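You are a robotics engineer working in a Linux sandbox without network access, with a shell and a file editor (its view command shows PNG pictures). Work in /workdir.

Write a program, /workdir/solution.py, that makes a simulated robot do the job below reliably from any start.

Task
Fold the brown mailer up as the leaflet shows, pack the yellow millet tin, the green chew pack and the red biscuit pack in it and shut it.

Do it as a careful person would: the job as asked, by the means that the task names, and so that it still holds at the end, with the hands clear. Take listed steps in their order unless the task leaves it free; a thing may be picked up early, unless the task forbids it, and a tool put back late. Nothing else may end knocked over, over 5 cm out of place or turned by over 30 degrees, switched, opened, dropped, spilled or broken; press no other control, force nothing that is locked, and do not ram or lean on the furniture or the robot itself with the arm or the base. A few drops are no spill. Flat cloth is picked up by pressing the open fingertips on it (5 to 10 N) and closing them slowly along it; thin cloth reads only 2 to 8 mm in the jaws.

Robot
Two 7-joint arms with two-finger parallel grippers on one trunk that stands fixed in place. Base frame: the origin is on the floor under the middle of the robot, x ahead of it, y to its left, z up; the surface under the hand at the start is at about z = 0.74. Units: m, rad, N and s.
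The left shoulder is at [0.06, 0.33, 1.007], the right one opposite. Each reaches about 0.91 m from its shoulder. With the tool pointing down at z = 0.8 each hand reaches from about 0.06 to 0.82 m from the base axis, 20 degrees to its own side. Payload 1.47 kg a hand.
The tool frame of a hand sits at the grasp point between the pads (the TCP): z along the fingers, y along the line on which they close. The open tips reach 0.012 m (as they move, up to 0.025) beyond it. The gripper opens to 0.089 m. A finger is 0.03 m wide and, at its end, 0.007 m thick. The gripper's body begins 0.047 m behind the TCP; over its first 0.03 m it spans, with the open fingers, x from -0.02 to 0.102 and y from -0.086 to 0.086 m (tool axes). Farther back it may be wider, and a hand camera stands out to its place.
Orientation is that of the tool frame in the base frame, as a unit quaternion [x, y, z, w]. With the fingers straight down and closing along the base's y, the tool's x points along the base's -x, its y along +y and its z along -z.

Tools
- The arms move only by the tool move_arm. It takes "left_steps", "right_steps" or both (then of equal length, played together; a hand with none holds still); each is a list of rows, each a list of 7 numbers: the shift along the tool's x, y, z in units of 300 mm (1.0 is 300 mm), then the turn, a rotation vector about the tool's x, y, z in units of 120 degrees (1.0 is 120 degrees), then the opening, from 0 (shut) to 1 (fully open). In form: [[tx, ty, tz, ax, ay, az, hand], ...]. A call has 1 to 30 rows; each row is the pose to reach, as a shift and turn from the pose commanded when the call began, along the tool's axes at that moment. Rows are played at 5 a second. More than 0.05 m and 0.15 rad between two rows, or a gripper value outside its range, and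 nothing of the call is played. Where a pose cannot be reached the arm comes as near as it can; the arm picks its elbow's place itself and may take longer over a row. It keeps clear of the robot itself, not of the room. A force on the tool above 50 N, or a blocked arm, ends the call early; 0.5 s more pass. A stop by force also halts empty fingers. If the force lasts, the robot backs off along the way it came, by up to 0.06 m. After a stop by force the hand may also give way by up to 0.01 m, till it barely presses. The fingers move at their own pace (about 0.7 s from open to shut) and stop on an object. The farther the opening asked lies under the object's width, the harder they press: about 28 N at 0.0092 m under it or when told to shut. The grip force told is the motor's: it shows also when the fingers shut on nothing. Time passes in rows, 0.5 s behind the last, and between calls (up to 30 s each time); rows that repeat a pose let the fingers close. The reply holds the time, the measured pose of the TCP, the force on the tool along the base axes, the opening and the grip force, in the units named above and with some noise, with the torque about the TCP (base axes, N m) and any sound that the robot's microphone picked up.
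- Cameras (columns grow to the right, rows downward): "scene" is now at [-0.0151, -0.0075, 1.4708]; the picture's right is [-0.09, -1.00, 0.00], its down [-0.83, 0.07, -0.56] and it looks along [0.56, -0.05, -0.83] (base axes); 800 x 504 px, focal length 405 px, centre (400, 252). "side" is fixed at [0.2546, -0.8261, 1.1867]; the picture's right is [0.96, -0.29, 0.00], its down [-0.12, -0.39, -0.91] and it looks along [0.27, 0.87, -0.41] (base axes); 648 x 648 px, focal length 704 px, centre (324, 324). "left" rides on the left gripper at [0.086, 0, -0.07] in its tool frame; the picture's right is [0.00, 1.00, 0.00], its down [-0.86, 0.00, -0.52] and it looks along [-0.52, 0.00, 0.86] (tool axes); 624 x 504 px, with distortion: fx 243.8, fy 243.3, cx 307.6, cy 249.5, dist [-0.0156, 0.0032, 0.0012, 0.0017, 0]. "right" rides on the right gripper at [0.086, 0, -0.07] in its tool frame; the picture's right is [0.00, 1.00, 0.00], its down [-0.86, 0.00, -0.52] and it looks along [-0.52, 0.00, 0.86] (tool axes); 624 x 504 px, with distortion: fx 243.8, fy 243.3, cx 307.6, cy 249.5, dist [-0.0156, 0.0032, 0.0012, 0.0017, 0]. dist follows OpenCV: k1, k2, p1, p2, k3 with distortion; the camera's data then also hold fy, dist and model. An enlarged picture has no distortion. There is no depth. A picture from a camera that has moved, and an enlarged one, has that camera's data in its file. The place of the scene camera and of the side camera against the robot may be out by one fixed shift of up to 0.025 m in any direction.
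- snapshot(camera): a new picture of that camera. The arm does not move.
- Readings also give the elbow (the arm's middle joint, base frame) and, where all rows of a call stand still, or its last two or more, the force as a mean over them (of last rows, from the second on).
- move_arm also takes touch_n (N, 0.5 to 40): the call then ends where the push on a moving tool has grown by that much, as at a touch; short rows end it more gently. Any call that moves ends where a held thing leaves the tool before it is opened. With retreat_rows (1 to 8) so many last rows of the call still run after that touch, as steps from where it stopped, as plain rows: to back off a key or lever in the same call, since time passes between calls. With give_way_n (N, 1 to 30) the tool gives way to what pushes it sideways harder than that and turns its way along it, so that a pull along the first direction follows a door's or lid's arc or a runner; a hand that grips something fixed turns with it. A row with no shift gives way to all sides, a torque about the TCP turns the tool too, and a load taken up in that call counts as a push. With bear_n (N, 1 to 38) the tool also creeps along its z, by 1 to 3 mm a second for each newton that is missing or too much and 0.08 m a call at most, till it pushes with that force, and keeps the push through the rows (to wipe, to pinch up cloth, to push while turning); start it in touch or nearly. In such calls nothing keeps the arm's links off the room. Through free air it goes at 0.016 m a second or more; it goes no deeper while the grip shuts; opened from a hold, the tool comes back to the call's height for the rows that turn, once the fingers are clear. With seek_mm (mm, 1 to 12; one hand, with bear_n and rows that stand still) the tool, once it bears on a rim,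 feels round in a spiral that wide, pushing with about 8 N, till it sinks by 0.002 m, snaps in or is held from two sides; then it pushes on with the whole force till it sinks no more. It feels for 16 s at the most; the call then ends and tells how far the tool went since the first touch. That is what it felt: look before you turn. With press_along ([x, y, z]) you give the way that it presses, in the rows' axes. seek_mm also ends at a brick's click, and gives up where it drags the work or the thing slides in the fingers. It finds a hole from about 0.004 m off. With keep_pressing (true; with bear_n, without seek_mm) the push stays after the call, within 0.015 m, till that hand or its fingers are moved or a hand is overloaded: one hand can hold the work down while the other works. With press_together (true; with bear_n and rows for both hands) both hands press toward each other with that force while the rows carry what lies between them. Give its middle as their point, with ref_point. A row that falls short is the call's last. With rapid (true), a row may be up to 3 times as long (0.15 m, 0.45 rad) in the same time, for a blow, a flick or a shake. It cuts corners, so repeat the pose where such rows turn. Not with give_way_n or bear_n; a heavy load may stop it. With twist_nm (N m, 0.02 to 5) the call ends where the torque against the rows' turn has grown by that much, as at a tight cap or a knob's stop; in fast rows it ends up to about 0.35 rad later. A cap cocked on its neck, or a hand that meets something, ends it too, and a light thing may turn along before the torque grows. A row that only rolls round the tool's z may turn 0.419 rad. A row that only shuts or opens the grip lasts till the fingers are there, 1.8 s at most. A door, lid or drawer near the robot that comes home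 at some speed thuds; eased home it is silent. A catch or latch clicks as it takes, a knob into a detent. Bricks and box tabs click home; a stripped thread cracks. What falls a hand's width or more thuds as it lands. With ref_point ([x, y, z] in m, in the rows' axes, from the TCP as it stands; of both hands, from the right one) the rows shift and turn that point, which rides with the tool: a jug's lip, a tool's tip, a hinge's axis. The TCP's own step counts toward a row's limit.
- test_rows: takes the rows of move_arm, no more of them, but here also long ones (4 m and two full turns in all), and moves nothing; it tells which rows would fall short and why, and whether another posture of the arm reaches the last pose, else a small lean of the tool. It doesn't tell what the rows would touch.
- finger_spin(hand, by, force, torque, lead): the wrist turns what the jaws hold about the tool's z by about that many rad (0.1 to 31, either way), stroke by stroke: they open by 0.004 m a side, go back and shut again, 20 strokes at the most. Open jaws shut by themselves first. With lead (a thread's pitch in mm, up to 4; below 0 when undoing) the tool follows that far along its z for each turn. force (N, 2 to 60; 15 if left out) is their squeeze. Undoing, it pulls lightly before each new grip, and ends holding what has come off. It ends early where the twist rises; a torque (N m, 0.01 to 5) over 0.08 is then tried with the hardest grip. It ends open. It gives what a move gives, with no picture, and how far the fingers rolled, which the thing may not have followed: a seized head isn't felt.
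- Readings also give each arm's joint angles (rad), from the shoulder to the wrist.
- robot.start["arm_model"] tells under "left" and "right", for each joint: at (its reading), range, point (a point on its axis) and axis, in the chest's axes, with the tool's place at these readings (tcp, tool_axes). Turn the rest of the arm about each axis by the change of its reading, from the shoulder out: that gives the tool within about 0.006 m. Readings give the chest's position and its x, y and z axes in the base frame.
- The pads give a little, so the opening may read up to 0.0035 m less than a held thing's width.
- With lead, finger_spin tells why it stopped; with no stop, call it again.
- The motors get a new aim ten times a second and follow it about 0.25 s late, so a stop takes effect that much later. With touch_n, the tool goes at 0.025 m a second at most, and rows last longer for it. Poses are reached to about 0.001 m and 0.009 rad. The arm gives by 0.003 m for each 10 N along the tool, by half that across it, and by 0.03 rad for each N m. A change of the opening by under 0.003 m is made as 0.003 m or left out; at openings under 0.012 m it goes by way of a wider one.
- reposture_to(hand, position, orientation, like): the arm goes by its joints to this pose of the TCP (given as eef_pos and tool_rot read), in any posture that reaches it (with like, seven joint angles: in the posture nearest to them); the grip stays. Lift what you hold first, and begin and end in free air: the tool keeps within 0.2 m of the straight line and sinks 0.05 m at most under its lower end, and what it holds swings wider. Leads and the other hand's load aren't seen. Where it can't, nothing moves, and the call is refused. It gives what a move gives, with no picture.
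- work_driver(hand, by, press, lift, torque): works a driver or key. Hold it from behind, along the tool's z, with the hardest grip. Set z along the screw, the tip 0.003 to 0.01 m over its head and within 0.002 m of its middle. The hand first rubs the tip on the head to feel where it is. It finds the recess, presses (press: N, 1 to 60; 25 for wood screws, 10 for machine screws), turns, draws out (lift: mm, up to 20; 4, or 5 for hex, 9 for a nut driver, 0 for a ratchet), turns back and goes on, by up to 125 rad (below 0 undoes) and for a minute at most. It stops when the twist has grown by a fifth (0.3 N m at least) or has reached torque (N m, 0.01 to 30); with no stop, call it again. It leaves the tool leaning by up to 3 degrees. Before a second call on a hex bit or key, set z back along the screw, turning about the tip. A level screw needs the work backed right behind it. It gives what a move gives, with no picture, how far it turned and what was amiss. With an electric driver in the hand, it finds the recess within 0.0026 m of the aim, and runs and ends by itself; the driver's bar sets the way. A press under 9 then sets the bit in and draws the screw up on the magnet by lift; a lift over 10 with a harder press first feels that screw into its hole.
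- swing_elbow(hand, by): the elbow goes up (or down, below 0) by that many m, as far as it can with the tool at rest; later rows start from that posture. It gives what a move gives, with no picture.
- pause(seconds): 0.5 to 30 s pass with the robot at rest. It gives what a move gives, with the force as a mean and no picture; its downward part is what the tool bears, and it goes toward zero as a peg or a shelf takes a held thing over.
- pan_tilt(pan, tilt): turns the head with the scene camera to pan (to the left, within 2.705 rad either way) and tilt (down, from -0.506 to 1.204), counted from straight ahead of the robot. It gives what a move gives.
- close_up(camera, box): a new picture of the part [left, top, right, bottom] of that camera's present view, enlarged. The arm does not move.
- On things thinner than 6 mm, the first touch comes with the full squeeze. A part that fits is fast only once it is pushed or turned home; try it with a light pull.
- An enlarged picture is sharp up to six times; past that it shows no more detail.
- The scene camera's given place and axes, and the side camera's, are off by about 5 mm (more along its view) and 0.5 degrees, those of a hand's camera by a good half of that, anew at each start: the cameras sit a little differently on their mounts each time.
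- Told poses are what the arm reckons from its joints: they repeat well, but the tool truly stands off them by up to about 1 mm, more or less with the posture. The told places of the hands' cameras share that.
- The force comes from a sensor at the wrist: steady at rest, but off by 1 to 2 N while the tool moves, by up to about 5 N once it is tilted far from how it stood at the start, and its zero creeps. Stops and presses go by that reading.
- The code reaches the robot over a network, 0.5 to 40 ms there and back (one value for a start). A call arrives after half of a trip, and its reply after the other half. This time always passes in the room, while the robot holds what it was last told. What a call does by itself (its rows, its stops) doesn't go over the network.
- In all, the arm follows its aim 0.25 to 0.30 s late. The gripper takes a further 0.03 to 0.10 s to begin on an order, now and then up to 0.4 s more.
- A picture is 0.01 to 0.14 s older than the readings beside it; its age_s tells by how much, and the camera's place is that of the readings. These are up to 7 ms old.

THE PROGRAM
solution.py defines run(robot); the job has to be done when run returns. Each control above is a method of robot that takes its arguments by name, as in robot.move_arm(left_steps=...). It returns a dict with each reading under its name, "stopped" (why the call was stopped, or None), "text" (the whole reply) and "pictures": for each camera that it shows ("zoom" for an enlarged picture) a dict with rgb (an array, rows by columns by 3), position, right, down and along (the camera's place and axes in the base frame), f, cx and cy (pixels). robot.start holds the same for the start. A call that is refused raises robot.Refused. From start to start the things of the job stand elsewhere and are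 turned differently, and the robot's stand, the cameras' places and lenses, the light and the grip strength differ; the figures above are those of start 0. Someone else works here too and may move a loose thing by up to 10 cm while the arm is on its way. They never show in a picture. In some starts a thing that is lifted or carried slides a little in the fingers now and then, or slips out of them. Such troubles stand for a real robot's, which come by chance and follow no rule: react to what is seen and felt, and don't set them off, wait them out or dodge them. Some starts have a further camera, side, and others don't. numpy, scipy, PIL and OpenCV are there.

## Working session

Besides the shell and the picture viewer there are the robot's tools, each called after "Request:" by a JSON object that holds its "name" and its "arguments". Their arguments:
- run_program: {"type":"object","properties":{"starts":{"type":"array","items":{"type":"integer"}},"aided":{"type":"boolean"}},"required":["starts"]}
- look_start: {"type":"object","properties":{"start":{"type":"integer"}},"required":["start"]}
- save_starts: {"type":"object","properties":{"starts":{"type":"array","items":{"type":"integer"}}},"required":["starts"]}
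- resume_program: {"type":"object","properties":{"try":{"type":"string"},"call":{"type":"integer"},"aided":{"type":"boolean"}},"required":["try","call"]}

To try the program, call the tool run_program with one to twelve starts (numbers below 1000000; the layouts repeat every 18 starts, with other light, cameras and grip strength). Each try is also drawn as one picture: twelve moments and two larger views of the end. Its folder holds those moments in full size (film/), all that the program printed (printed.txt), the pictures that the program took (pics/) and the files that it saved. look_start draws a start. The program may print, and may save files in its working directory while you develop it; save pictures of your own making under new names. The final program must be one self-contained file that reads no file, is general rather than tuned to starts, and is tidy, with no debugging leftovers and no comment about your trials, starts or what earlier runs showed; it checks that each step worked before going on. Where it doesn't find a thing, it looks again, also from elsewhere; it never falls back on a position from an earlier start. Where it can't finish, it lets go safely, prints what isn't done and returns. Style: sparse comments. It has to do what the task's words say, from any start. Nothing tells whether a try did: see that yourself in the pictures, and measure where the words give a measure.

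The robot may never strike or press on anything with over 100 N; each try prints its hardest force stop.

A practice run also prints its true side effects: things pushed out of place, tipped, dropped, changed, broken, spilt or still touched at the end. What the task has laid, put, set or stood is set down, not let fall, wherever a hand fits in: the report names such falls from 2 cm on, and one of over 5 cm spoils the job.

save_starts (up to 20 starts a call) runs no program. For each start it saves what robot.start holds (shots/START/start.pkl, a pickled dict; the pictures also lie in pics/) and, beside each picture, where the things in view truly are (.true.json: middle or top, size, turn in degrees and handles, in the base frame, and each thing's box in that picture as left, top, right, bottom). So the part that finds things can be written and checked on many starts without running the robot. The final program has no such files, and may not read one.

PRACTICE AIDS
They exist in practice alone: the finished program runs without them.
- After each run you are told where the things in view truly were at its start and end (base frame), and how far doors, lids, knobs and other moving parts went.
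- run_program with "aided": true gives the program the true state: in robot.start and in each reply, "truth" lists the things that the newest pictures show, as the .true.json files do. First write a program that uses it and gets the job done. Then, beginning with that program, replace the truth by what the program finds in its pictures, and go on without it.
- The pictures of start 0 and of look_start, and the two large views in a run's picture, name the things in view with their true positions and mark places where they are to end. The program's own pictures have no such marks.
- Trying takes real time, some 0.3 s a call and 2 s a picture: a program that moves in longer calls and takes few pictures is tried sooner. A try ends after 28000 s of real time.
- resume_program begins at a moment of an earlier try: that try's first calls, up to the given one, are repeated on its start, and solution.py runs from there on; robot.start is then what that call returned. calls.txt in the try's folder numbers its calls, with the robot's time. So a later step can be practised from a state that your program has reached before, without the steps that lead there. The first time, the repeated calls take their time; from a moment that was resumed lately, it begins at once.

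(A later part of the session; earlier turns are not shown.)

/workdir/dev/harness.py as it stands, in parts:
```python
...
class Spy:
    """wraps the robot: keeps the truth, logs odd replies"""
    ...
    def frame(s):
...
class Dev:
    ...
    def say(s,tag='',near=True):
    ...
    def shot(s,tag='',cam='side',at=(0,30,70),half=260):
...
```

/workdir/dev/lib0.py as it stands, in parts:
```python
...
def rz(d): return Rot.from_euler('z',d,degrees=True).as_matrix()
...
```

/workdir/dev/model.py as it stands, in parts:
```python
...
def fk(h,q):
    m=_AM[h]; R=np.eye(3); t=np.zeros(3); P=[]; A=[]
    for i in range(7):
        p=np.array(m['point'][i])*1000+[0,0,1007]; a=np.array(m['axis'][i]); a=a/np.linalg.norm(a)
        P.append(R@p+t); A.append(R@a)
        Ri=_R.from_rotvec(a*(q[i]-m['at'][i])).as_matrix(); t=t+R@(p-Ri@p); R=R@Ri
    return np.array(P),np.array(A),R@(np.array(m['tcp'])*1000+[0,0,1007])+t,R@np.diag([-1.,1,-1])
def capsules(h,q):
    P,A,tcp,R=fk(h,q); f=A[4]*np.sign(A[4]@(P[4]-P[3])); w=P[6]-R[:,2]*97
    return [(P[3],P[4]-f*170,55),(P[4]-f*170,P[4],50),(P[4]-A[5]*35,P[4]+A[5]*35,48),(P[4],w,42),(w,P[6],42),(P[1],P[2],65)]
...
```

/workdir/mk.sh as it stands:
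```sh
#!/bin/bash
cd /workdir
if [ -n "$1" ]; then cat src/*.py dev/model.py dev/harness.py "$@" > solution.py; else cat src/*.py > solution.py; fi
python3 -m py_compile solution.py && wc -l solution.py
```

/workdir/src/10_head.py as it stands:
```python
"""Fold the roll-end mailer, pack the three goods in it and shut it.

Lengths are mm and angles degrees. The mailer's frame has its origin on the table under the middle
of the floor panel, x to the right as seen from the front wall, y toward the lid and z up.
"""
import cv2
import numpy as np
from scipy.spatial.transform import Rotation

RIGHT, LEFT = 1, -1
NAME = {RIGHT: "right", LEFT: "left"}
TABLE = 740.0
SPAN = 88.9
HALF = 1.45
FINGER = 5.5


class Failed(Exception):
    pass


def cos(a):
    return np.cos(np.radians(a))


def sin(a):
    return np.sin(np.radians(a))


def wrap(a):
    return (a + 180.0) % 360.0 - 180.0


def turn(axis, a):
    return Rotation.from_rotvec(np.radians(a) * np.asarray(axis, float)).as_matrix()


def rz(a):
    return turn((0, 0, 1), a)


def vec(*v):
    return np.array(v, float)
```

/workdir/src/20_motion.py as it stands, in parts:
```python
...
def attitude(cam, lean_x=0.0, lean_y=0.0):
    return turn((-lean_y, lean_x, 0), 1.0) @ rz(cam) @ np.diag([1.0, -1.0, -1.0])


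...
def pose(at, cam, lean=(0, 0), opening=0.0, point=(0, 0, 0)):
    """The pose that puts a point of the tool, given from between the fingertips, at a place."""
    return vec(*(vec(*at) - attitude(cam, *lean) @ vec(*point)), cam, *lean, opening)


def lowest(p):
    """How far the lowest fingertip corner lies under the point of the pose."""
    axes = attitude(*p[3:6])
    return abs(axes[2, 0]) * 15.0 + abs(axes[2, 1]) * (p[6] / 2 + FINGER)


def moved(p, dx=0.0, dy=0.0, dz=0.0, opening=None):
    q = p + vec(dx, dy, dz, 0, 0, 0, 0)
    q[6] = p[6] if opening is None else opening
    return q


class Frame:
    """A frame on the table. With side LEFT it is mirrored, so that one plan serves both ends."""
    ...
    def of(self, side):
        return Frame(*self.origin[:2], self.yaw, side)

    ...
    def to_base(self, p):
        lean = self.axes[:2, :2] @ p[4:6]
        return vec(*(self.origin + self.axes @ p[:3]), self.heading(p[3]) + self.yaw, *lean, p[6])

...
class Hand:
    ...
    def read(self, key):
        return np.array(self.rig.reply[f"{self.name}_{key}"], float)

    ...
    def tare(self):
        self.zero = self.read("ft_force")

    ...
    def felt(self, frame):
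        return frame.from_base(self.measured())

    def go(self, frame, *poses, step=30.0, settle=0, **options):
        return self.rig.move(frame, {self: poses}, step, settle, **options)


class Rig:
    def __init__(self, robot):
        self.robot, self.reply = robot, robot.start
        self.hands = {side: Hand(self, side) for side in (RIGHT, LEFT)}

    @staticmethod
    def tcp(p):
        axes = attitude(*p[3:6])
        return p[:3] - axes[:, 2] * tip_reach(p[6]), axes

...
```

View /workdir/pics/tops.png

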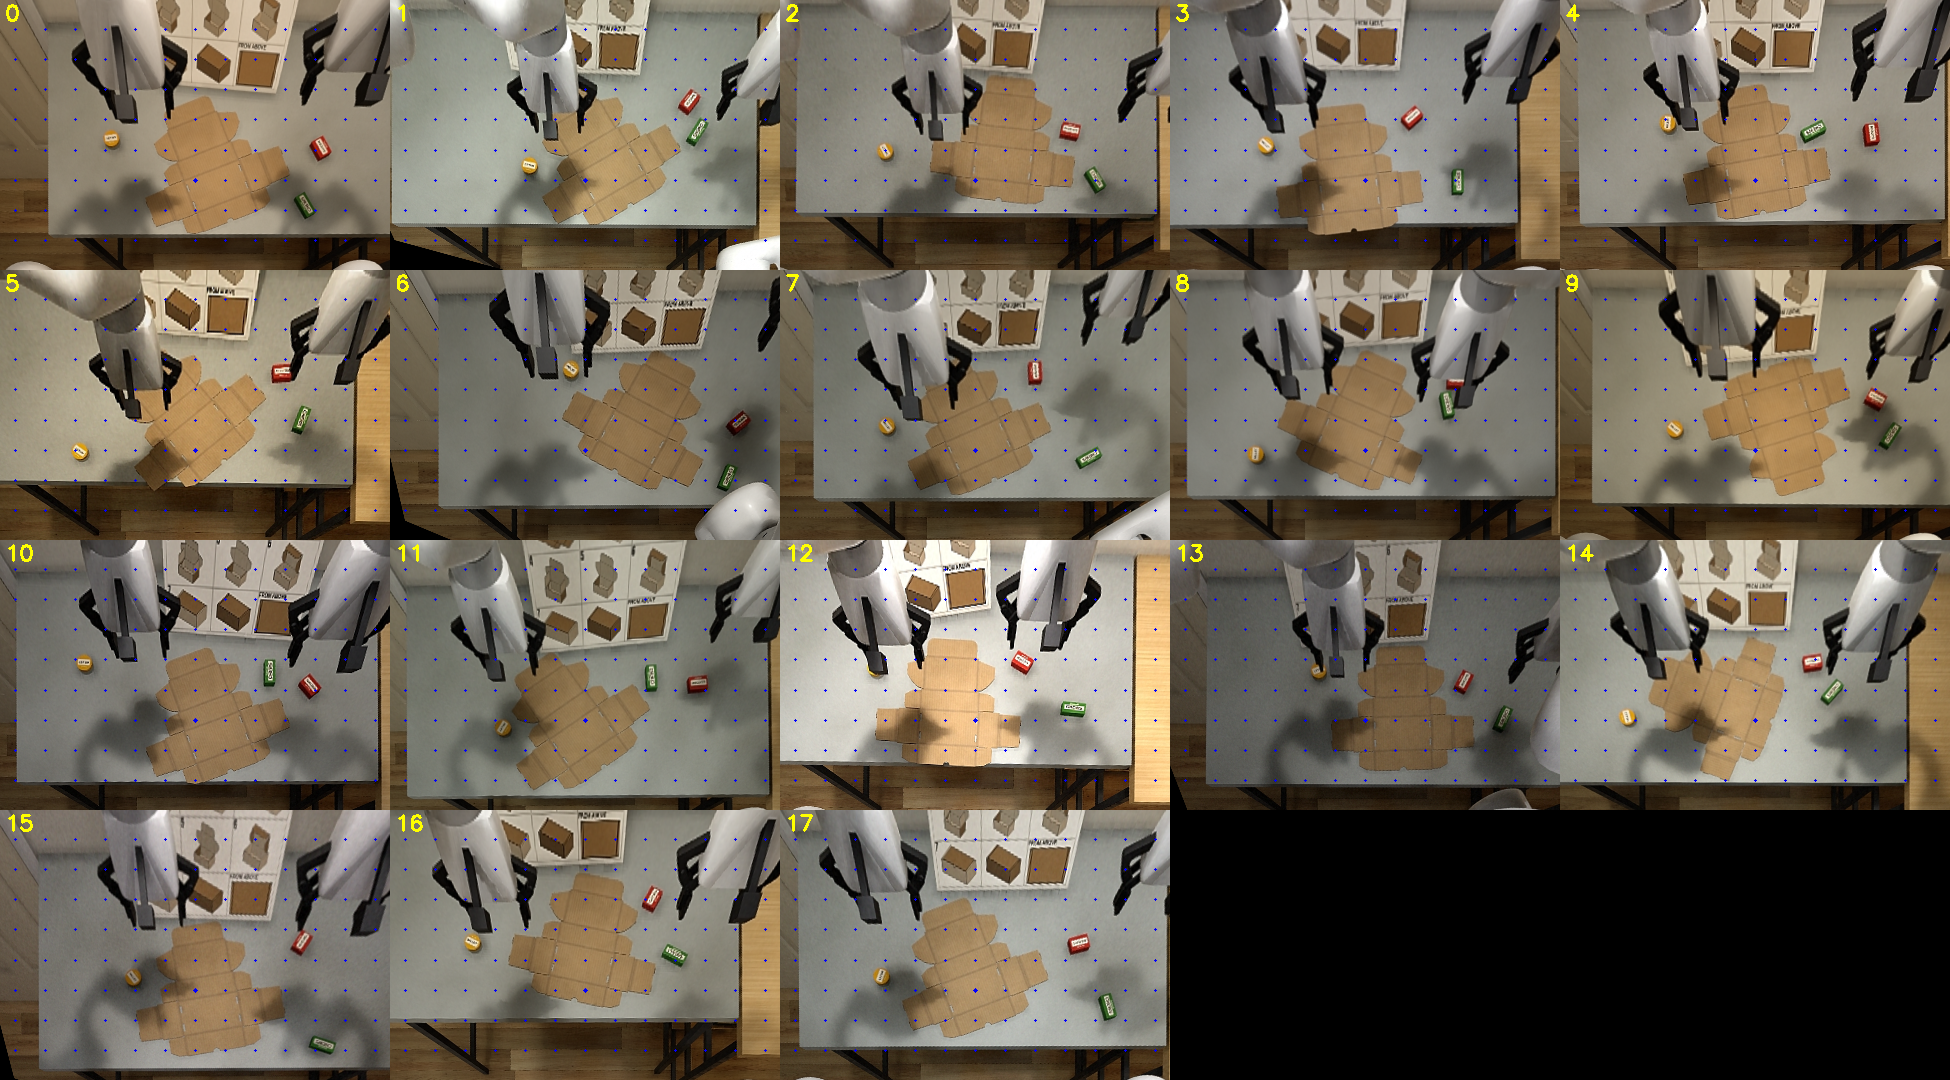

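```bash
cd /workdir; cat >> src/20_motion.py <<'E'
E
python3 - <<'E'
import re
p='/workdir/src/20_motion.py'
s=open(p).read()
s=s.replace('''def lowest(p):
    """How far the lowest fingertip corner lies under the point of the pose."""
    axes = attitude(*p[3:6])
    return abs(axes[2, 0]) * 15.0 + abs(axes[2, 1]) * (p[6] / 2 + FINGER)
''','''def against(point, normal, cam, lean=(0, 0), opening=0.0):
    """The pose in which the fingertips just touch a face with this outward normal."""
    x, y, z = np.abs(vec(*normal) @ attitude(cam, *lean))
    stand = max(15.0 * x + (opening / 2 + FINGER) * y, 8.0 * x + (opening / 2 + 13.0) * y - 10.0 * z)
    return pose(vec(*point) + stand * vec(*normal), cam, lean, opening)
''')
s=s.replace('''class Rig:
''','''    def bear(self, frame, force, rounds=8):
        """Shift the aim until what the hand touches pushes back with this force."""
        for _ in range(rounds):
            excess = self.force(frame) - force
            if np.abs(excess).max() < 1.0 + 0.04 * np.linalg.norm(force):
                break
            self.go(frame, moved(self.at(frame), *np.clip(0.45 * excess, -8, 8)), step=4, settle=1)


class Rig:
''').replace('''**options)


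    def bear''','''**options)

    def bear''')
open(p,'w').write(s)
E
cat >> src/30_blank.py <<'E'


class Crease:
    """A hinge seen end-on: a panel that lay along `away` folds toward `toward`."""

    def __init__(self, point, away, toward=(0, 0, 1)):
        self.point, self.away, self.toward = vec(*point), vec(*away), vec(*toward)

    def along(self, a):
        return self.away * cos(a) + self.toward * sin(a)

    def outward(self, a):
        return self.along(a - 90.0)

    def at(self, a, r, off=0.0):
        return self.point + r * self.along(a) + off * self.outward(a)

    def push(self, a, r, cam, lean=(0, 0), off=0.0):
        return against(self.at(a, r, HALF + off), self.outward(a), cam, lean)
E
cat > src/60_fold.py <<'E'

UP = vec(0, 0, 1)


class Folder:
    """Steps are planned for the right hand, in a frame that is mirrored for the left one."""

    def __init__(self, rig):
        self.rig, self.frame = rig, None

    def end(self, side):
        return self.rig.hands[side], self.frame.of(side)

    def park(self, *sides):
        for side in sides:
            hand, f = self.end(side)
            p = hand.at(f)
            hand.go(f, moved(p, dz=max(0, 200 - p[2])), pose((260, -20, 230), p[3], opening=p[6]))

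    def reach(self, side, goal, height=200.0):
        """Come to a pose from above, having turned the wrist well off to the hand's own side."""
        hand, f = self.end(side)
        p = hand.at(f)
        over = moved(goal, dz=max(0, height - goal[2]))
        way = [moved(p, dz=max(0, height - p[2]))]
        if abs(goal[3] - p[3]) > 45:
            aside = max(260, p[0])
            way += [pose((aside, -20, 230), p[3], opening=p[6]), pose((aside, -20, 230), goal[3], opening=goal[6])]
        hand.go(f, *way, over, goal, settle=2)
        hand.tare()

    def hold(self, side, x, y, force=26.0, lean=(25, 0), cam=-360, opening=0.0, z=2 * HALF):
        hand, f = self.end(side)
        spot = against((x, y, z), UP, cam, lean, opening)
        self.reach(side, moved(spot, dz=12))
        hand.go(f, moved(spot, dz=-2), step=5, settle=1)
        hand.bear(f, force * UP)

    def let_go(self, side):
        hand, f = self.end(side)
        hand.go(f, moved(hand.felt(f), dz=1), moved(hand.felt(f), dz=15), step=5)

    def pry(self, side, crease, radius, cam, slant, preload, top):
        """Lift a flat panel by the friction of a fingertip that bears on its cut edge."""
        hand, f = self.end(side)
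        out = rz(slant) @ crease.away

        def finger(a, r, drop):
            return pose(crease.at(a, r) + FINGER * out - drop * UP, cam)

        self.reach(side, finger(0, radius + 6, -8))
        hand.go(f, finger(0, radius + 6, HALF + 2), step=4, settle=2)
        drop = HALF - hand.felt(f)[2] - 0.1
        hand.go(f, finger(0, radius + 6, drop), settle=1)
        print('drop', drop, hand.force(f))
        r = radius + 2
        for _ in range(8):
            push = hand.force(f) @ crease.away
            if abs(push - preload) < 0.6:
                break
            r -= np.clip((preload - push) * 0.5, -3, 3)
            hand.go(f, finger(0, r, drop), step=2, settle=1)
        print('r', r, hand.force(f), hand.felt(f))
        last = 0
        for a in (4, 9, 15, 22, 30, 40):
            hand.go(f, finger((a + last) / 2, r - 0.3, drop), finger(a, r - 0.6, drop), step=4, settle=1)
            force = hand.force(f)
            self.dev.say(f'pry {a} r={r:.1f} rad={force @ crease.along(a):.1f} tan={force @ crease.outward(a):.1f}', False)
            r -= 0.3 + np.clip((preload - force @ crease.along(a)) * 0.4, -1.5, 1.5)
            last = a
        sweep = np.linspace(40, top, 12)[1:]
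        hand.go(f, *(finger(a, r + (radius - 12 - r) * min(1, (a - 40) / 25), drop) for a in sweep), step=12)
        self.dev.say('pried')
        back = np.linspace(top, 0.645 * (top - 17.5) - 6, 6)
        hand.go(f, *(finger(a, radius - 12, drop) for a in back), finger(back[-1], radius + 25, drop), step=15)

    def overfold(self, side, sense, begin, top):
        """Push the front (sense -1) or back wall well past upright, so that it springs back to upright."""
        hand, f = self.end(side)
        crease = Crease((65, sense * 56.3, HALF), (0, sense, 0))

        def finger(a, off=0.0):
            lean = np.interp(a, (45, 90, 140), (57, 45, 15)), sense * np.interp(a, (45, 90, 140), (30, 12, 0))
            return crease.push(a, 54, -90, lean, off)

        first = finger(begin, 6)
        self.reach(side, moved(first, 120, sense * 30, 30))
        hand.go(f, first)
        self.dev.say('at wall')
        for a0, a1 in ((begin, 90), (90, 130), (130, 140), (140, top)):
            hand.go(f, *(finger(a) for a in np.linspace(a0, a1, 6)), step=8, settle=1)
            self.dev.say(f'over {a1}')
        self.dev.shot('over')
        hand.go(f, *(finger(a) for a in np.linspace(top, 70, 10)), step=10)
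        hand.go(f, moved(finger(70), 110, sense * 25, 30))
        self.dev.say('free')
E
cat > dev/t1.py <<'E'
def drag(j, goal, at=(0,0), along=-90):
    hand,f=j.end(RIGHT)
    spot=pose((*at,2.9),along,opening=88)
    j.reach(RIGHT,moved(spot,dz=12))
    hand.go(f,moved(spot,dz=-1),step=5,settle=1); hand.bear(f,7*UP)
    p=hand.at(f); n=10
    for k in range(1,n+1):
        g=Frame(*(f.origin+(goal.origin-f.origin)*k/n)[:2],f.yaw+(goal.yaw-f.yaw)*k/n)
        hand.go(g,p,step=8)
    j.frame=goal; j.dev.say('dragged'); j.let_go(RIGHT); j.dev.say('off')
def start(robot):
    spy=Spy(robot); j=Folder(Rig(spy)); j.frame=Frame(450,0); 
    if 'brown mailer' not in spy.th: spy.snapshot(camera='scene')
    j.frame=spy.frame(); j.dev=Dev(j); return j,spy
def run(robot):
    j,spy=start(robot); d=j.dev
    f=j.frame; j.frame=Frame(450,-50); j.park(LEFT); j.frame=f
    drag(j,Frame(455,-40))
    j.park(RIGHT); spy.snapshot(camera='scene'); j.frame=spy.frame(); d.say('look')
    j.hold(LEFT,-10,44); d.say('hold')
    j.frame=spy.frame()
    j.pry(RIGHT,Crease((40,-56.3,HALF),(0,-1,0)),66,-360,0,9,75); d.say('front up'); d.shot('pried')
    j.overfold(RIGHT,-1,36,147)
    j.let_go(LEFT); j.hold(LEFT,0,-3,force=20); d.say('hold'); j.frame=spy.frame()
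    j.pry(RIGHT,Crease((120,56.3,HALF),(0,1,0)),158.4,-379,-19,4.5,98); d.say('back up'); d.shot('pried')
E
./mk.sh dev/t1.py
```

```text
520 solution.py
```

Request:
{"name": "run_program", "arguments": {"starts": [0], "aided": true}}

```text
start 0: the program ran to its end; ended at 164 s after 86 calls; force stops 0; side effects: treat mailer is still touched; picture: runs/016_start0/film.png
truly, at the start (base frame, m): brown mailer middle [0.453, -0.07, 0.741], turned -69.0 degrees; yellow millet tin middle [0.6, 0.274, 0.748], turned 97.0 degrees; brown mailer inside top [0.457, -0.068, 0.743], turned -69.0 degrees; green chew pack middle [0.386, -0.354, 0.748], turned 30.0 degrees; red biscuit pack middle [0.571, -0.404, 0.748], turned -151.0 degrees; brown mailer left wall top middle [0.393, 0.087, 0.741], turned to 0.0 degrees (shut 90.0, open 0.0); brown mailer left inner wall middle [0.38, 0.12, 0.741], turned to 0.0 degrees (shut 90.0, open 0.0); brown mailer left outer wall middle [0.406, 0.053, 0.741], turned to -0.0 degrees (shut 90.0, open 0.0); brown mailer right front ear middle [0.414, -0.213, 0.741], turned to -0.0 degrees (shut 90.0, open 0.0); brown mailer left front ear middle [0.328, 0.011, 0.741], turned to -0.0 degrees (shut 90.0, open 0.0); brown mailer left back ear middle [0.493, 0.074, 0.741], turned to 0.0 degrees (shut 90.0, open 0.0); brown mailer right outer wall middle [0.501, -0.192, 0.741], turned to -0.0 degrees (shut 90.0, open 0.0); brown mailer right wall top middle [0.514, -0.226, 0.741], turned to 0.0 degrees (shut 90.0, open 0.0); brown mailer right inner wall middle [0.527, -0.26, 0.741], turned to 0.0 degrees (shut 90.0, open 0.0); brown mailer front wall middle [0.37, -0.102, 0.741], turned to 0.0 degrees (shut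 90.0, open 0.0); brown mailer left lid wing middle [0.579, 0.098, 0.741], turned to 0.0 degrees (shut 90.0, open 0.0)
truly, at the end (base frame, m): brown mailer middle [0.454, -0.058, 0.741], turned -71.0 degrees; yellow millet tin middle [0.6, 0.274, 0.748], turned 97.0 degrees; brown mailer inside top [0.457, -0.057, 0.743], turned -71.0 degrees; green chew pack middle [0.386, -0.354, 0.748], turned 30.0 degrees; red biscuit pack middle [0.571, -0.404, 0.748], turned -151.0 degrees; brown mailer front wall middle [0.373, -0.086, 0.758], turned to 29.7 degrees (shut 90.0, open 0.0); brown mailer back wall middle [0.538, -0.028, 0.741], turned to 0.0 degrees (shut 90.0, open 0.0); brown mailer left outer wall middle [0.41, 0.066, 0.742], turned to 0.2 degrees (shut 90.0, open 0.0); brown mailer left front ear middle [0.335, 0.028, 0.757], turned to 0.0 degrees (shut 90.0, open 0.0); brown mailer right outer wall middle [0.497, -0.182, 0.742], turned to 0.2 degrees (shut 90.0, open 0.0); brown mailer left back ear middle [0.497, 0.084, 0.742], turned to 0.0 degrees (shut 90.0, open 0.0); brown mailer right front ear middle [0.414, -0.199, 0.757], turned to -0.0 degrees (shut 90.0, open 0.0); brown mailer left wall top middle [0.398, 0.101, 0.742], turned to -0.0 degrees (shut 90.0, open 0.0); brown mailer right back ear middle [0.576, -0.142, 0.742], turned to 0.0 degrees (shut 90.0, open 0.0); brown mailer right wall top middle [0.509, -0.216, 0.742], turned to -0.1 degrees (shut 90.0, open 0.0); brown mailer lid middle [0.621, 0.001, 0.742], turned to -0.0 degrees (shut 90.0, open 0.0)
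truly, parts that move: brown mailer left wall top turns from 90 (shut) to 0 (open) degrees: 0 at the start, 0 to 0 on the way, -0 at the end; brown mailer left inner wall turns from 90 (shut) to 0 (open) degrees: 0 at the start, 0 to 0 on the way, 0 at the end; brown mailer left outer wall turns from 90 (shut) to 0 (open) degrees: -0 at the start, -0 to 0.3 on the way, 0.2 at the end; brown mailer right front ear turns from 90 (shut) to 0 (open) degrees: -0 at the start, -0 to -0 on the way, -0 at the end; brown mailer left front ear turns from 90 (shut) to 0 (open) degrees: -0 at the start, -0 to -0 on the way, 0 at the end; brown mailer left back ear turns from 90 (shut) to 0 (open) degrees: 0 at the start, 0 to 0.1 on the way, 0 at the end; brown mailer right outer wall turns from 90 (shut) to 0 (open) degrees: -0 at the start, -0 to 0.4 on the way, 0.2 at the end; brown mailer right wall top turns from 90 (shut) to 0 (open) degrees: 0 at the start, -0.1 to 0 on the way, -0.1 at the end
op 1.3086398650021691 [-0.  -0.1  0.4]
r 60.554921391231524 [ 0.3 -8.6  4.7] [  40.2 -127.4    0.  -360.    -0.1    0.7    0. ]
#38 pry 4 r=60.6 rad=6.8 tan=0.6 d[0.4 0.5]/0.3 front=2 Fr[-0.6 -6.9 -0.1] Fl[-1.1 -0.4 24.7]
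#39 pry 9 r=59.4 rad=7.8 tan=2.1 d[0.4 0.7]/0.3 front=5 Fr[ 0.7 -8.  -0.9] Fl[-0.8  0.2 24.6]
#40 pry 15 r=58.6 rad=9.0 tan=3.8 d[0.5 0.9]/0.5 front=10 Fr[ 1.5 -9.7 -1.3] Fl[-0.8  0.6 24.5]
#41 pry 22 r=58.3 rad=9.4 tan=4.9 d[0.4 1.3]/0.6 tilt1 front=12 Fr[  2.5 -10.5  -1. ] Fl[-0.7  0.8 24.7]
#42 pry 30 r=58.2 rad=9.6 tan=6.0 d[0.5 2.8]/0.9 tilt2 front=16 back=2 Fr[  2.3 -11.3  -0.4] Fl[-0.2  2.3 24.4]
#43 pry 40 r=58.1 rad=10.7 tan=5.6 d[0.4 3.2]/0.6 front=32 Fr[  2.4 -11.8   2.6] Fl[ 0.   2.9 23.4]
#44 pried d[0.4 3.2]/0.6 front=74 Fr[  6.  -10.   21.6] Fl[ 0.1  2.9 23.2]
#45 front up d[0.3 3.3]/0.8 front=30 Fl[-0.2  2.7 23.8]
  >>#49 right hand out of reach, approached as far as the arm can: row 3 (row 3: joint 2, 7 at its end (1 is at the shoulder); short by 0.008 m and 0.0 rad)
#50 at wall d[0.4 3.2]/0.6 front=30 Fl[-0.1  2.7 23.6] !q7r-2.9
#51 over 90 d[0.4 3.2]/0.6 front=30 Fl[-0.3  2.7 23.7]
#52 over 130 d[0.4 3.2]/0.6 front=30 Fl[ 0.2  2.6 23.6]
#53 over 140 d[0.4 3.2]/0.6 front=30 Fl[-0.3  2.5 23.8]
#54 over 147 d[0.4 3.2]/0.6 front=30 Fl[-0.5  2.5 23.9]
#57 free d[0.4 3.2]/0.6 front=30 Fl[-0.   2.8 24.1]
#64 hold d[1.4 3.5]/0.9 front=30 Fl[ 1.2  0.2 18.4]
  >>#67 right hand out of reach, approached as far as the arm can: row 1 (row 1: the arm is stretched; short by 0.03 m and 0.0 rad)
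  >>#69 right hand out of reach, approached as far as the arm can: row 1 (row 1: the arm is stretched; short by 0.013 m and 0.0 rad)
drop -301.29155478669094 [-0.3 -0.2  0.3]
r 142.48110866966448 [-0.4  0.1  0.6] [ 150.5  154.4  316.6 -379.3   -0.     0.4    0. ]
#78 pry 4 r=142.5 rad=0.1 tan=-0.2 d[0. 0.]/0.0 front=30 Fl[ 0.8  0.2 18.4]
#79 pry 9 r=140.7 rad=0.1 tan=-0.6 d[0. 0.]/0.0 front=30 Fl[ 0.9  0.  18.3]
#80 pry 15 r=138.9 rad=0.1 tan=-0.2 d[0. 0.]/0.0 front=30 Fl[ 1.1  0.2 18.4]
#81 pry 22 r=137.1 rad=0.3 tan=-0.4 d[0. 0.]/0.0 front=30 Fl[ 0.9  0.3 18.5]
#82 pry 30 r=135.3 rad=0.2 tan=-0.1 d[0. 0.]/0.0 front=30 Fl[ 0.8  0.1 18.6]
#83 pry 40 r=133.5 rad=0.3 tan=0.0 d[0. 0.]/0.0 front=30 Fl[ 0.7  0.2 18.5]
#84 pried d[0. 0.]/0.0 front=30 Fl[ 0.7  0.3 18.4]
  >>#85 right hand out of reach, approached as far as the arm can: row 9 (row 9: the arm is stretched; short by 0.012 m and 0.0 rad)
#85 back up d[0. 0.]/0.0 front=30 Fl[ 0.8  0.2 18.3]
```

```bash
cd /workdir; head -12 runs/016_start0/printed.txt | cut -c1-220; sed -n 44,50p runs/016_start0/calls.txt | cut -c1-250; python3 - <<'E'
import pickle
s=pickle.load(open('shots/0/start.pkl','rb'))
print(s.keys()); print(s['arm_model']['right'].keys() if isinstance(s['arm_model']['right'],dict) else s['arm_model']['right'][0])
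m=s['arm_model']
for h in m: print(h,str(m[h])[:900])
E
```

```text
#16 dragged d[17. -6.]/18.4  Fr[2.9 1.  8.3]
#17 off d[17. -6.]/18.4 
#19 look d[0. 0.]/0.0 
#27 hold d[1.  0.5]/-0.0  Fl[-1.2 -1.  25.2]
drop 1.3086398650021691 [-0.  -0.1  0.4]
r 60.554921391231524 [ 0.3 -8.6  4.7] [  40.2 -127.4    0.  -360.    -0.1    0.7    0. ]
#38 pry 4 r=60.6 rad=6.8 tan=0.6 d[0.4 0.5]/0.3 front=2 Fr[-0.6 -6.9 -0.1] Fl[-1.1 -0.4 24.7]
#39 pry 9 r=59.4 rad=7.8 tan=2.1 d[0.4 0.7]/0.3 front=5 Fr[ 0.7 -8.  -0.9] Fl[-0.8  0.2 24.6]
#40 pry 15 r=58.6 rad=9.0 tan=3.8 d[0.5 0.9]/0.5 front=10 Fr[ 1.5 -9.7 -1.3] Fl[-0.8  0.6 24.5]
#41 pry 22 r=58.3 rad=9.4 tan=4.9 d[0.4 1.3]/0.6 tilt1 front=12 Fr[  2.5 -10.5  -1. ] Fl[-0.7  0.8 24.7]
#42 pry 30 r=58.2 rad=9.6 tan=6.0 d[0.5 2.8]/0.9 tilt2 front=16 back=2 Fr[  2.3 -11.3  -0.4] Fl[-0.2  2.3 24.4]
#43 pry 40 r=58.1 rad=10.7 tan=5.6 d[0.4 3.2]/0.6 front=32 Fr[  2.4 -11.8   2.6] Fl[ 0.   2.9 23.4]
44 75.2 s move_arm
45 77.6 s move_arm
46 77.7 s close_up
47 84.3 s move_arm
48 91.0 s move_arm
49 92.1 s move_arm
50 93.9 s move_arm
dict_keys(['stopped', 'text', 'time', 'left_eef_pos', 'left_tool_rot', 'left_ft_force', 'left_ft_torque', 'left_width', 'left_finger_force', 'left_joint angles', 'left_elbow', 'right_eef_pos', 'right_tool_rot', 'right_ft_force', 'right_ft_torque', 'right_width', 'right_finger_force', 'right_joint angles', 'right_elbow', 'chest position', 'chest axes', 'head pan, tilt', 'pictures', 'arm_model'])
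dict_keys(['at', 'range', 'point', 'axis', 'slides', 'tcp', 'tool_axes'])
left {'at': [0.75032, -0.27838, -0.09966, 2.03418, -0.02793, 1.38492, -2.48133], 'range': [[-3.05433, 3.05433], [-2.02458, 2.05949], [-3.05433, 3.05433], [-0.05236, 3.15905], [-3.05433, 3.05433], [-1.65806, 3.10669], [-3.05433, 3.05433]], 'point': [[0.06, 0.33, 0.0], [0.06, 0.33, 0.0], [0.0011, 0.3849, 0.2817], [0.0414, 0.3545, 0.2961], [0.32, 0.1411, 0.3088], [0.32, 0.1411, 0.3088], [0.38, 0.0946, 0.2118]], 'axis': [[0.0, 0.0, -1.0], [0.6819, 0.7314, 0.0], [0.201, -0.1874, -0.9615], [0.6086, 0.793, -0.0273], [-0.7765, 0.6023, 0.1851], [0.6129, 0.7901, 0.0002], [0.0002, -0.0003, 1.0]], 'slides': [False, False, False, False, False, False, False], 'tcp': [0.38, 0.0946, 0.062], 'tool_axes': [[-1.0, -0.0004, 0.0002], [-0.0004, 1.0, 0.0003], [-0.0002, 0.0003, -1.0]]}
right {'at': [1.32296, -0.70337, -0.73688, 2.12564, -0.44942, 1.57603, -2.42653], 'range': [[-3.05433, 3.05433], [-2.02458, 2.05949], [-3.05433, 3.05433], [-0.05236, 3.15905], [-3.05433, 3.05433], [-1.65806, 3.10669], [-3.05433, 3.05433]], 'point': [[0.06, -0.33, 0.0], [0.06, -0.33, 0.0], [0.0135, -0.5137, 0.2234], [0.055, -0.4936, 0.2486], [0.3354, -0.2947, 0.3202], [0.3354, -0.2947, 0.3202], [0.3928, -0.2449, 0.2232]], 'axis': [[0.0, 0.0, 1.0], [-0.9695, 0.2452, 0.0], [-0.1586, -0.6271, 0.7626], [-0.5923, 0.6784, 0.4347], [0.755, 0.6557, 0.0054], [-0.6557, 0.755, 0.0003], [-0.0001, 0.0003, -1.0]], 'slides': [False, False, False, False, False, False, False], 'tcp': [0.3927, -0.2448, 0.0735], 'tool_axes': [[-1.0, -0.0001, 0.0001], [-0.0001, 1.0, 0.0003], [-0.0001, 0.0003, -1.0]]}
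```

View /workdir/runs/016_start0/film.png

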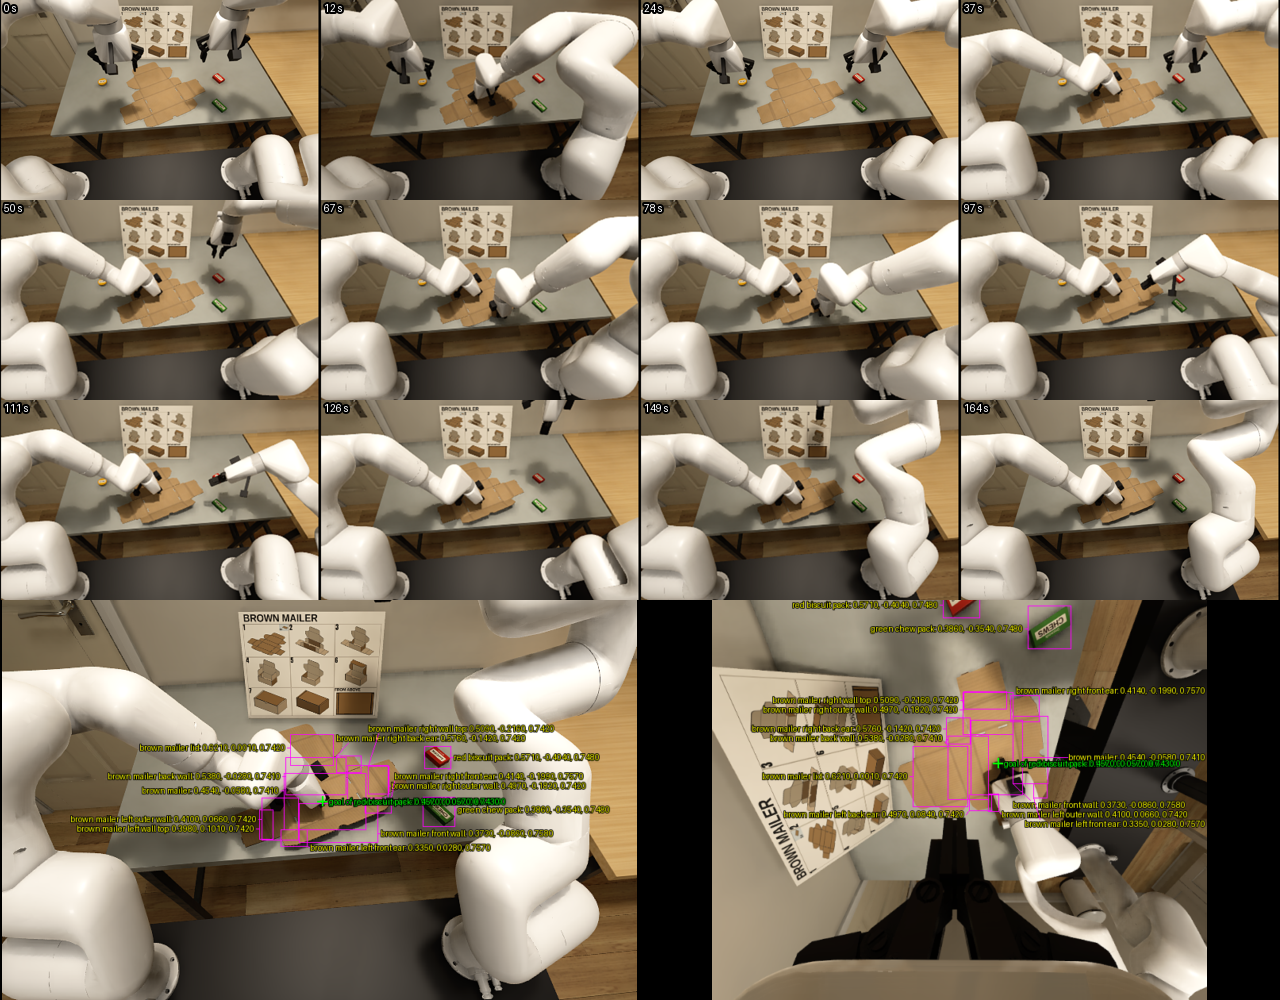

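```bash
cd /workdir; cat > dev/ik.py <<'E'
import numpy as np
for f in ('src/10_head.py','src/20_motion.py','src/30_blank.py','dev/model.py'): exec(open('/workdir/'+f).read())
LO=np.array([-3.054,-2.025,-3.054,-0.052,-3.054,-1.658,-3.054]); HI=np.array([3.054,2.059,3.054,3.159,3.054,3.107,3.054])
def ik(p,q0,h='right',nom=None,it=60):
    c,R=Rig.tcp(p); q=np.array(q0,float)
    for k in range(it):
        P,A,t,Q=fk(h,q); e=np.r_[c-t,200*Rotation.from_matrix(R@Q.T).as_rotvec()]
        J=np.vstack([np.cross(A,t-P).T,200*A.T]); Ji=J.T@np.linalg.inv(J@J.T+30*np.eye(6))
        d=Ji@e
        if nom is not None and k<it-10: d+=(np.eye(7)-Ji@J)@((nom-q)*[1,1,1,0,1,0,0])*0.3
        q=np.clip(q+d*min(1,0.3/max(np.abs(d).max(),1e-9)),LO,HI)
        if nom is None and np.abs(e).max()<0.05: break
    return q,np.abs(e).max()
NOM=np.array([0.8,-0.3,-0.5,1.8,-0.3,1.7,0])
def track(poses,x0,y0=0,nom=NOM):
    f=Frame(x0,y0); p0=f.to_base(pose((240,-20,230),poses[0][3])); q=NOM.copy(); q[6]=np.radians(-poses[0][3]-230)
    q,e=ik(p0,q,nom=NOM); out=[]
    for p in poses:
        p=f.to_base(p)
        for k in range(1,7): q,e=ik(p0+(p-p0)*k/6,q,nom=nom,it=20)
        p0=p; out.append((q.copy(),e))
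    return out
def show(tag,poses,xs=(385,510)):
    for x0 in xs:
        o=track(poses,x0); m=min((np.minimum(q-LO,HI-q).min(),int(np.minimum(q-LO,HI-q).argmin())+1) for q,e in o)
        low=min(min(min(a[2],b[2])-r-740 for a,b,r in capsules('right',q)) for q,e in o)
        print(f'{tag:14s} x0={x0} err={max(e for q,e in o):.1f} margin={m[0]:.2f}(j{m[1]}) low={low:.0f} q={np.round(o[-1][0],2)} elbow={fk("right",o[-1][0])[0][3].round()}')
if __name__=='__main__':
    for cam in (-90,-180,-270,-360): show(f'park{cam}',[pose((240,-20,230),cam)],(450,))
    show('hold',[pose((-10,0,10),-360,(25,0))])
    show('pryF',[pose((40,-128,0),-180),pose((40,-80,60),-180)])
    show('pryB',[pose((122,222,0),-199)]); show('pryB2',[pose((122,222,0),-379)])
    show('overF',[pose((65,-100,30),-270,(57,-30)),pose((65,-70,55),-270,(45,-12)),pose((65,-5,42),-270,(15,0))])
    show('overB',[pose((65,105,30),-270,(57,30)),pose((65,70,55),-270,(45,12)),pose((65,5,42),-270,(15,0))])
    show('earF',[pose((135,-90,35),-270,(55,0)),pose((58,-32,35),-270,(55,0))])
    show('earB',[pose((135,90,35),-270,(55,0)),pose((58,32,35),-270,(55,0))])
    show('pryS',[pose((245,0,0),-270)])
    show('pryS90',[pose((245,0,0),-90)])
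    show('roll',[pose((150,0,110),-90,(25,0)),pose((70,0,55),-90,(25,0)),pose((95,0,20),-90)])
    show('wing',[pose((135,90,115),-270,(80,0)),pose((45,40,115),-270,(70,-20))])
    show('wing90',[pose((135,90,115),-90,(80,0))])
    show('wing180',[pose((135,90,115),-180,(80,0))])
    show('flapTop',[pose((0,75,195),-180,(0,7)),pose((0,60,190),-180,(0,-45)),pose((0,50,170),-180,(0,-95))],(385,450,510))
    show('flapTop360',[pose((0,75,195),-360,(0,7)),pose((0,60,190),-360,(0,-45)),pose((0,50,170),-360,(0,-95))],(385,450,510))
    show('straddle',[pose((20,-20,100),-360,(0,-17))]); show('straddle180',[pose((20,-20,100),-180,(0,-17))])
E
python3 dev/ik.py
```

```text
park-90        x0=450 err=0.0 margin=0.32(j7) low=202 q=[ 0.82 -0.37 -0.51  2.28 -0.19  1.19 -2.74] elbow=[  36. -393. 1297.]
park-180       x0=450 err=0.0 margin=0.88(j4) low=202 q=[ 0.82 -0.37 -0.51  2.28 -0.19  1.19 -1.16] elbow=[  36. -393. 1297.]
park-270       x0=450 err=0.0 margin=0.88(j4) low=202 q=[ 0.82 -0.37 -0.51  2.28 -0.19  1.19  0.41] elbow=[  36. -393. 1297.]
park-360       x0=450 err=0.0 margin=0.88(j4) low=202 q=[ 0.82 -0.37 -0.51  2.28 -0.19  1.19  1.98] elbow=[  36. -393. 1297.]
hold           x0=385 err=0.0 margin=0.75(j4) low=126 q=[ 0.81  0.27 -0.04  2.41  1.14  0.35  1.28] elbow=[ 150. -239. 1276.]
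hold           x0=510 err=0.0 margin=1.11(j4) low=126 q=[0.54 0.5  0.02 2.05 0.82 0.5  1.42] elbow=[ 218. -233. 1240.]
pryF           x0=385 err=0.0 margin=0.48(j4) low=132 q=[ 1.1  -0.05 -0.23  2.56 -0.02  0.63 -0.69] elbow=[  88. -302. 1302.]
pryF           x0=510 err=0.0 margin=0.77(j4) low=132 q=[ 0.9   0.22 -0.24  2.22  0.08  0.7  -0.96] elbow=[ 140. -249. 1282.]
pryB           x0=385 err=0.0 margin=1.40(j2) low=132 q=[ 0.54  0.66 -0.2   1.74  0.18  0.76 -0.99] elbow=[ 255. -226. 1207.]
pryB           x0=510 err=0.0 margin=0.95(j2) low=132 q=[ 0.37  1.11 -0.15  0.92  0.15  1.12 -1.  ] elbow=[ 329. -233. 1090.]
pryB2          x0=385 err=0.0 margin=0.90(j7) low=132 q=[ 0.54  0.66 -0.2   1.74  0.18  0.76  2.15] elbow=[ 255. -226. 1207.]
pryB2          x0=510 err=0.0 margin=0.91(j7) low=132 q=[ 0.37  1.11 -0.15  0.91  0.15  1.13  2.14] elbow=[ 329. -233. 1090.]
overF          x0=385 err=0.0 margin=0.02(j4) low=63 q=[ 2.26 -0.41 -1.74  2.57 -0.46  0.41  0.89] elbow=[ 180. -395. 1272.]
overF          x0=510 err=0.0 margin=0.30(j4) low=63 q=[ 2.4  -0.95 -1.86  2.1  -0.96  0.82  1.06] elbow=[ 276. -458. 1166.]
overB          x0=385 err=0.0 margin=0.63(j4) low=63 q=[ 0.9   0.07 -0.27  2.53  0.56  0.44  0.13] elbow=[ 116. -283. 1296.]
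overB          x0=510 err=0.0 margin=0.90(j2) low=63 q=[ 0.63  0.36 -0.17  2.12  0.53  0.62  0.04] elbow=[ 188. -248. 1263.]
earF           x0=385 err=0.0 margin=0.13(j4) low=93 q=[ 1.97 -1.03 -1.89  2.82  0.04 -0.02 -0.14] elbow=[ 206. -551. 1143.]
earF           x0=510 err=0.0 margin=0.67(j4) low=93 q=[ 0.5   0.43 -0.29  2.27  1.52  1.03 -1.01] elbow=[ 214. -263. 1253.]
earB           x0=385 err=0.0 margin=0.69(j4) low=93 q=[ 0.62  0.3  -0.36  2.47  1.6   1.   -1.09] elbow=[ 180. -267. 1272.]
earB           x0=510 err=0.0 margin=1.12(j4) low=93 q=[ 0.37  0.56 -0.2   2.04  1.43  1.05 -0.91] elbow=[ 249. -268. 1229.]
pryS           x0=385 err=0.0 margin=0.43(j4) low=132 q=[ 0.77  0.02 -0.51  2.73  0.03  0.39  0.23] elbow=[ 116. -311. 1299.]
pryS           x0=510 err=0.0 margin=0.87(j4) low=132 q=[ 0.54  0.34 -0.34  2.29  0.22  0.54  0.03] elbow=[ 194. -271. 1266.]
pryS90         x0=385 err=0.0 margin=0.14(j7) low=132 q=[ 0.77  0.02 -0.51  2.73  0.03  0.39 -2.91] elbow=[ 116. -311. 1299.]
pryS90         x0=510 err=4.3 margin=0.00(j7) low=132 q=[ 0.45  0.33 -0.25  2.29  0.16  0.53 -3.05] elbow=[ 196. -279. 1267.]
roll           x0=385 err=58.4 margin=0.00(j7) low=152 q=[ 0.91  0.13 -0.27  2.5   0.07  0.52 -2.57] elbow=[ 126. -269. 1291.]
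roll           x0=510 err=62.7 margin=0.00(j7) low=152 q=[ 0.7   0.41 -0.23  2.09  0.15  0.66 -2.77] elbow=[ 192. -233. 1255.]
wing           x0=385 err=0.0 margin=0.35(j4) low=103 q=[ 1.86 -1.38 -1.84  2.81 -0.02 -0.23 -0.39] elbow=[ 192. -594. 1048.]
wing           x0=510 err=0.0 margin=0.90(j4) low=103 q=[ 0.48  0.4  -0.33  2.25  1.87  1.2  -1.3 ] elbow=[ 210. -272. 1257.]
wing90         x0=385 err=2.7 margin=0.00(j7) low=74 q=[ 1.62 -1.72 -1.85  2.36 -0.48  0.7  -3.05] elbow=[ 124. -615.  948.]
wing90         x0=510 err=202.0 margin=0.00(j7) low=103 q=[-0.14  0.72  0.02  1.78  1.36  1.5  -3.05] elbow=[ 291. -361. 1192.]
wing180        x0=385 err=0.0 margin=0.65(j2) low=103 q=[ 1.71 -1.38 -1.87  2.38  0.09  0.63 -1.91] elbow=[ 151. -610. 1048.]
wing180        x0=510 err=0.0 margin=0.53(j7) low=103 q=[ 0.04  0.73 -0.2   1.78  1.46  1.6  -2.52] elbow=[ 295. -331. 1190.]
flapTop        x0=385 err=0.0 margin=0.67(j4) low=104 q=[ 1.39  0.35 -0.13  2.49 -1.87  1.53  1.3 ] elbow=[  94. -183. 1264.]
flapTop        x0=450 err=0.0 margin=0.76(j4) low=104 q=[ 1.31  0.41 -0.23  2.4  -2.02  1.42  1.31] elbow=[ 114. -174. 1255.]
flapTop        x0=510 err=0.0 margin=0.88(j4) low=104 q=[ 1.26  0.49 -0.33  2.28 -2.12  1.31  1.32] elbow=[ 132. -162. 1242.]
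flapTop360     x0=385 err=271.1 margin=0.00(j7) low=104 q=[ 1.07  0.36  0.19  2.5  -1.92  1.63  3.05] elbow=[ 124. -193. 1263.]
flapTop360     x0=450 err=262.5 margin=0.00(j7) low=104 q=[ 0.78  0.42  0.31  2.41 -2.12  1.6   3.05] elbow=[ 166. -203. 1255.]
flapTop360     x0=510 err=247.4 margin=0.00(j7) low=105 q=[ 0.47  0.51  0.48  2.31 -2.31  1.59  3.05] elbow=[ 213. -225. 1240.]
straddle       x0=385 err=0.0 margin=0.24(j7) low=202 q=[ 1.08 -0.07 -0.21  2.51 -0.46  0.56  2.82] elbow=[  84. -308. 1303.]
straddle       x0=510 err=0.0 margin=0.59(j7) low=202 q=[ 0.97  0.2  -0.29  2.21 -0.26  0.53  2.46] elbow=[ 133. -251. 1285.]
straddle180    x0=385 err=0.0 margin=0.65(j4) low=202 q=[ 1.07 -0.07 -0.21  2.51 -0.47  0.56 -0.32] elbow=[  84. -309. 1303.]
straddle180    x0=510 err=0.0 margin=0.95(j4) low=202 q=[ 0.97  0.2  -0.3   2.21 -0.26  0.53 -0.68] elbow=[ 133. -251. 1285.]
```

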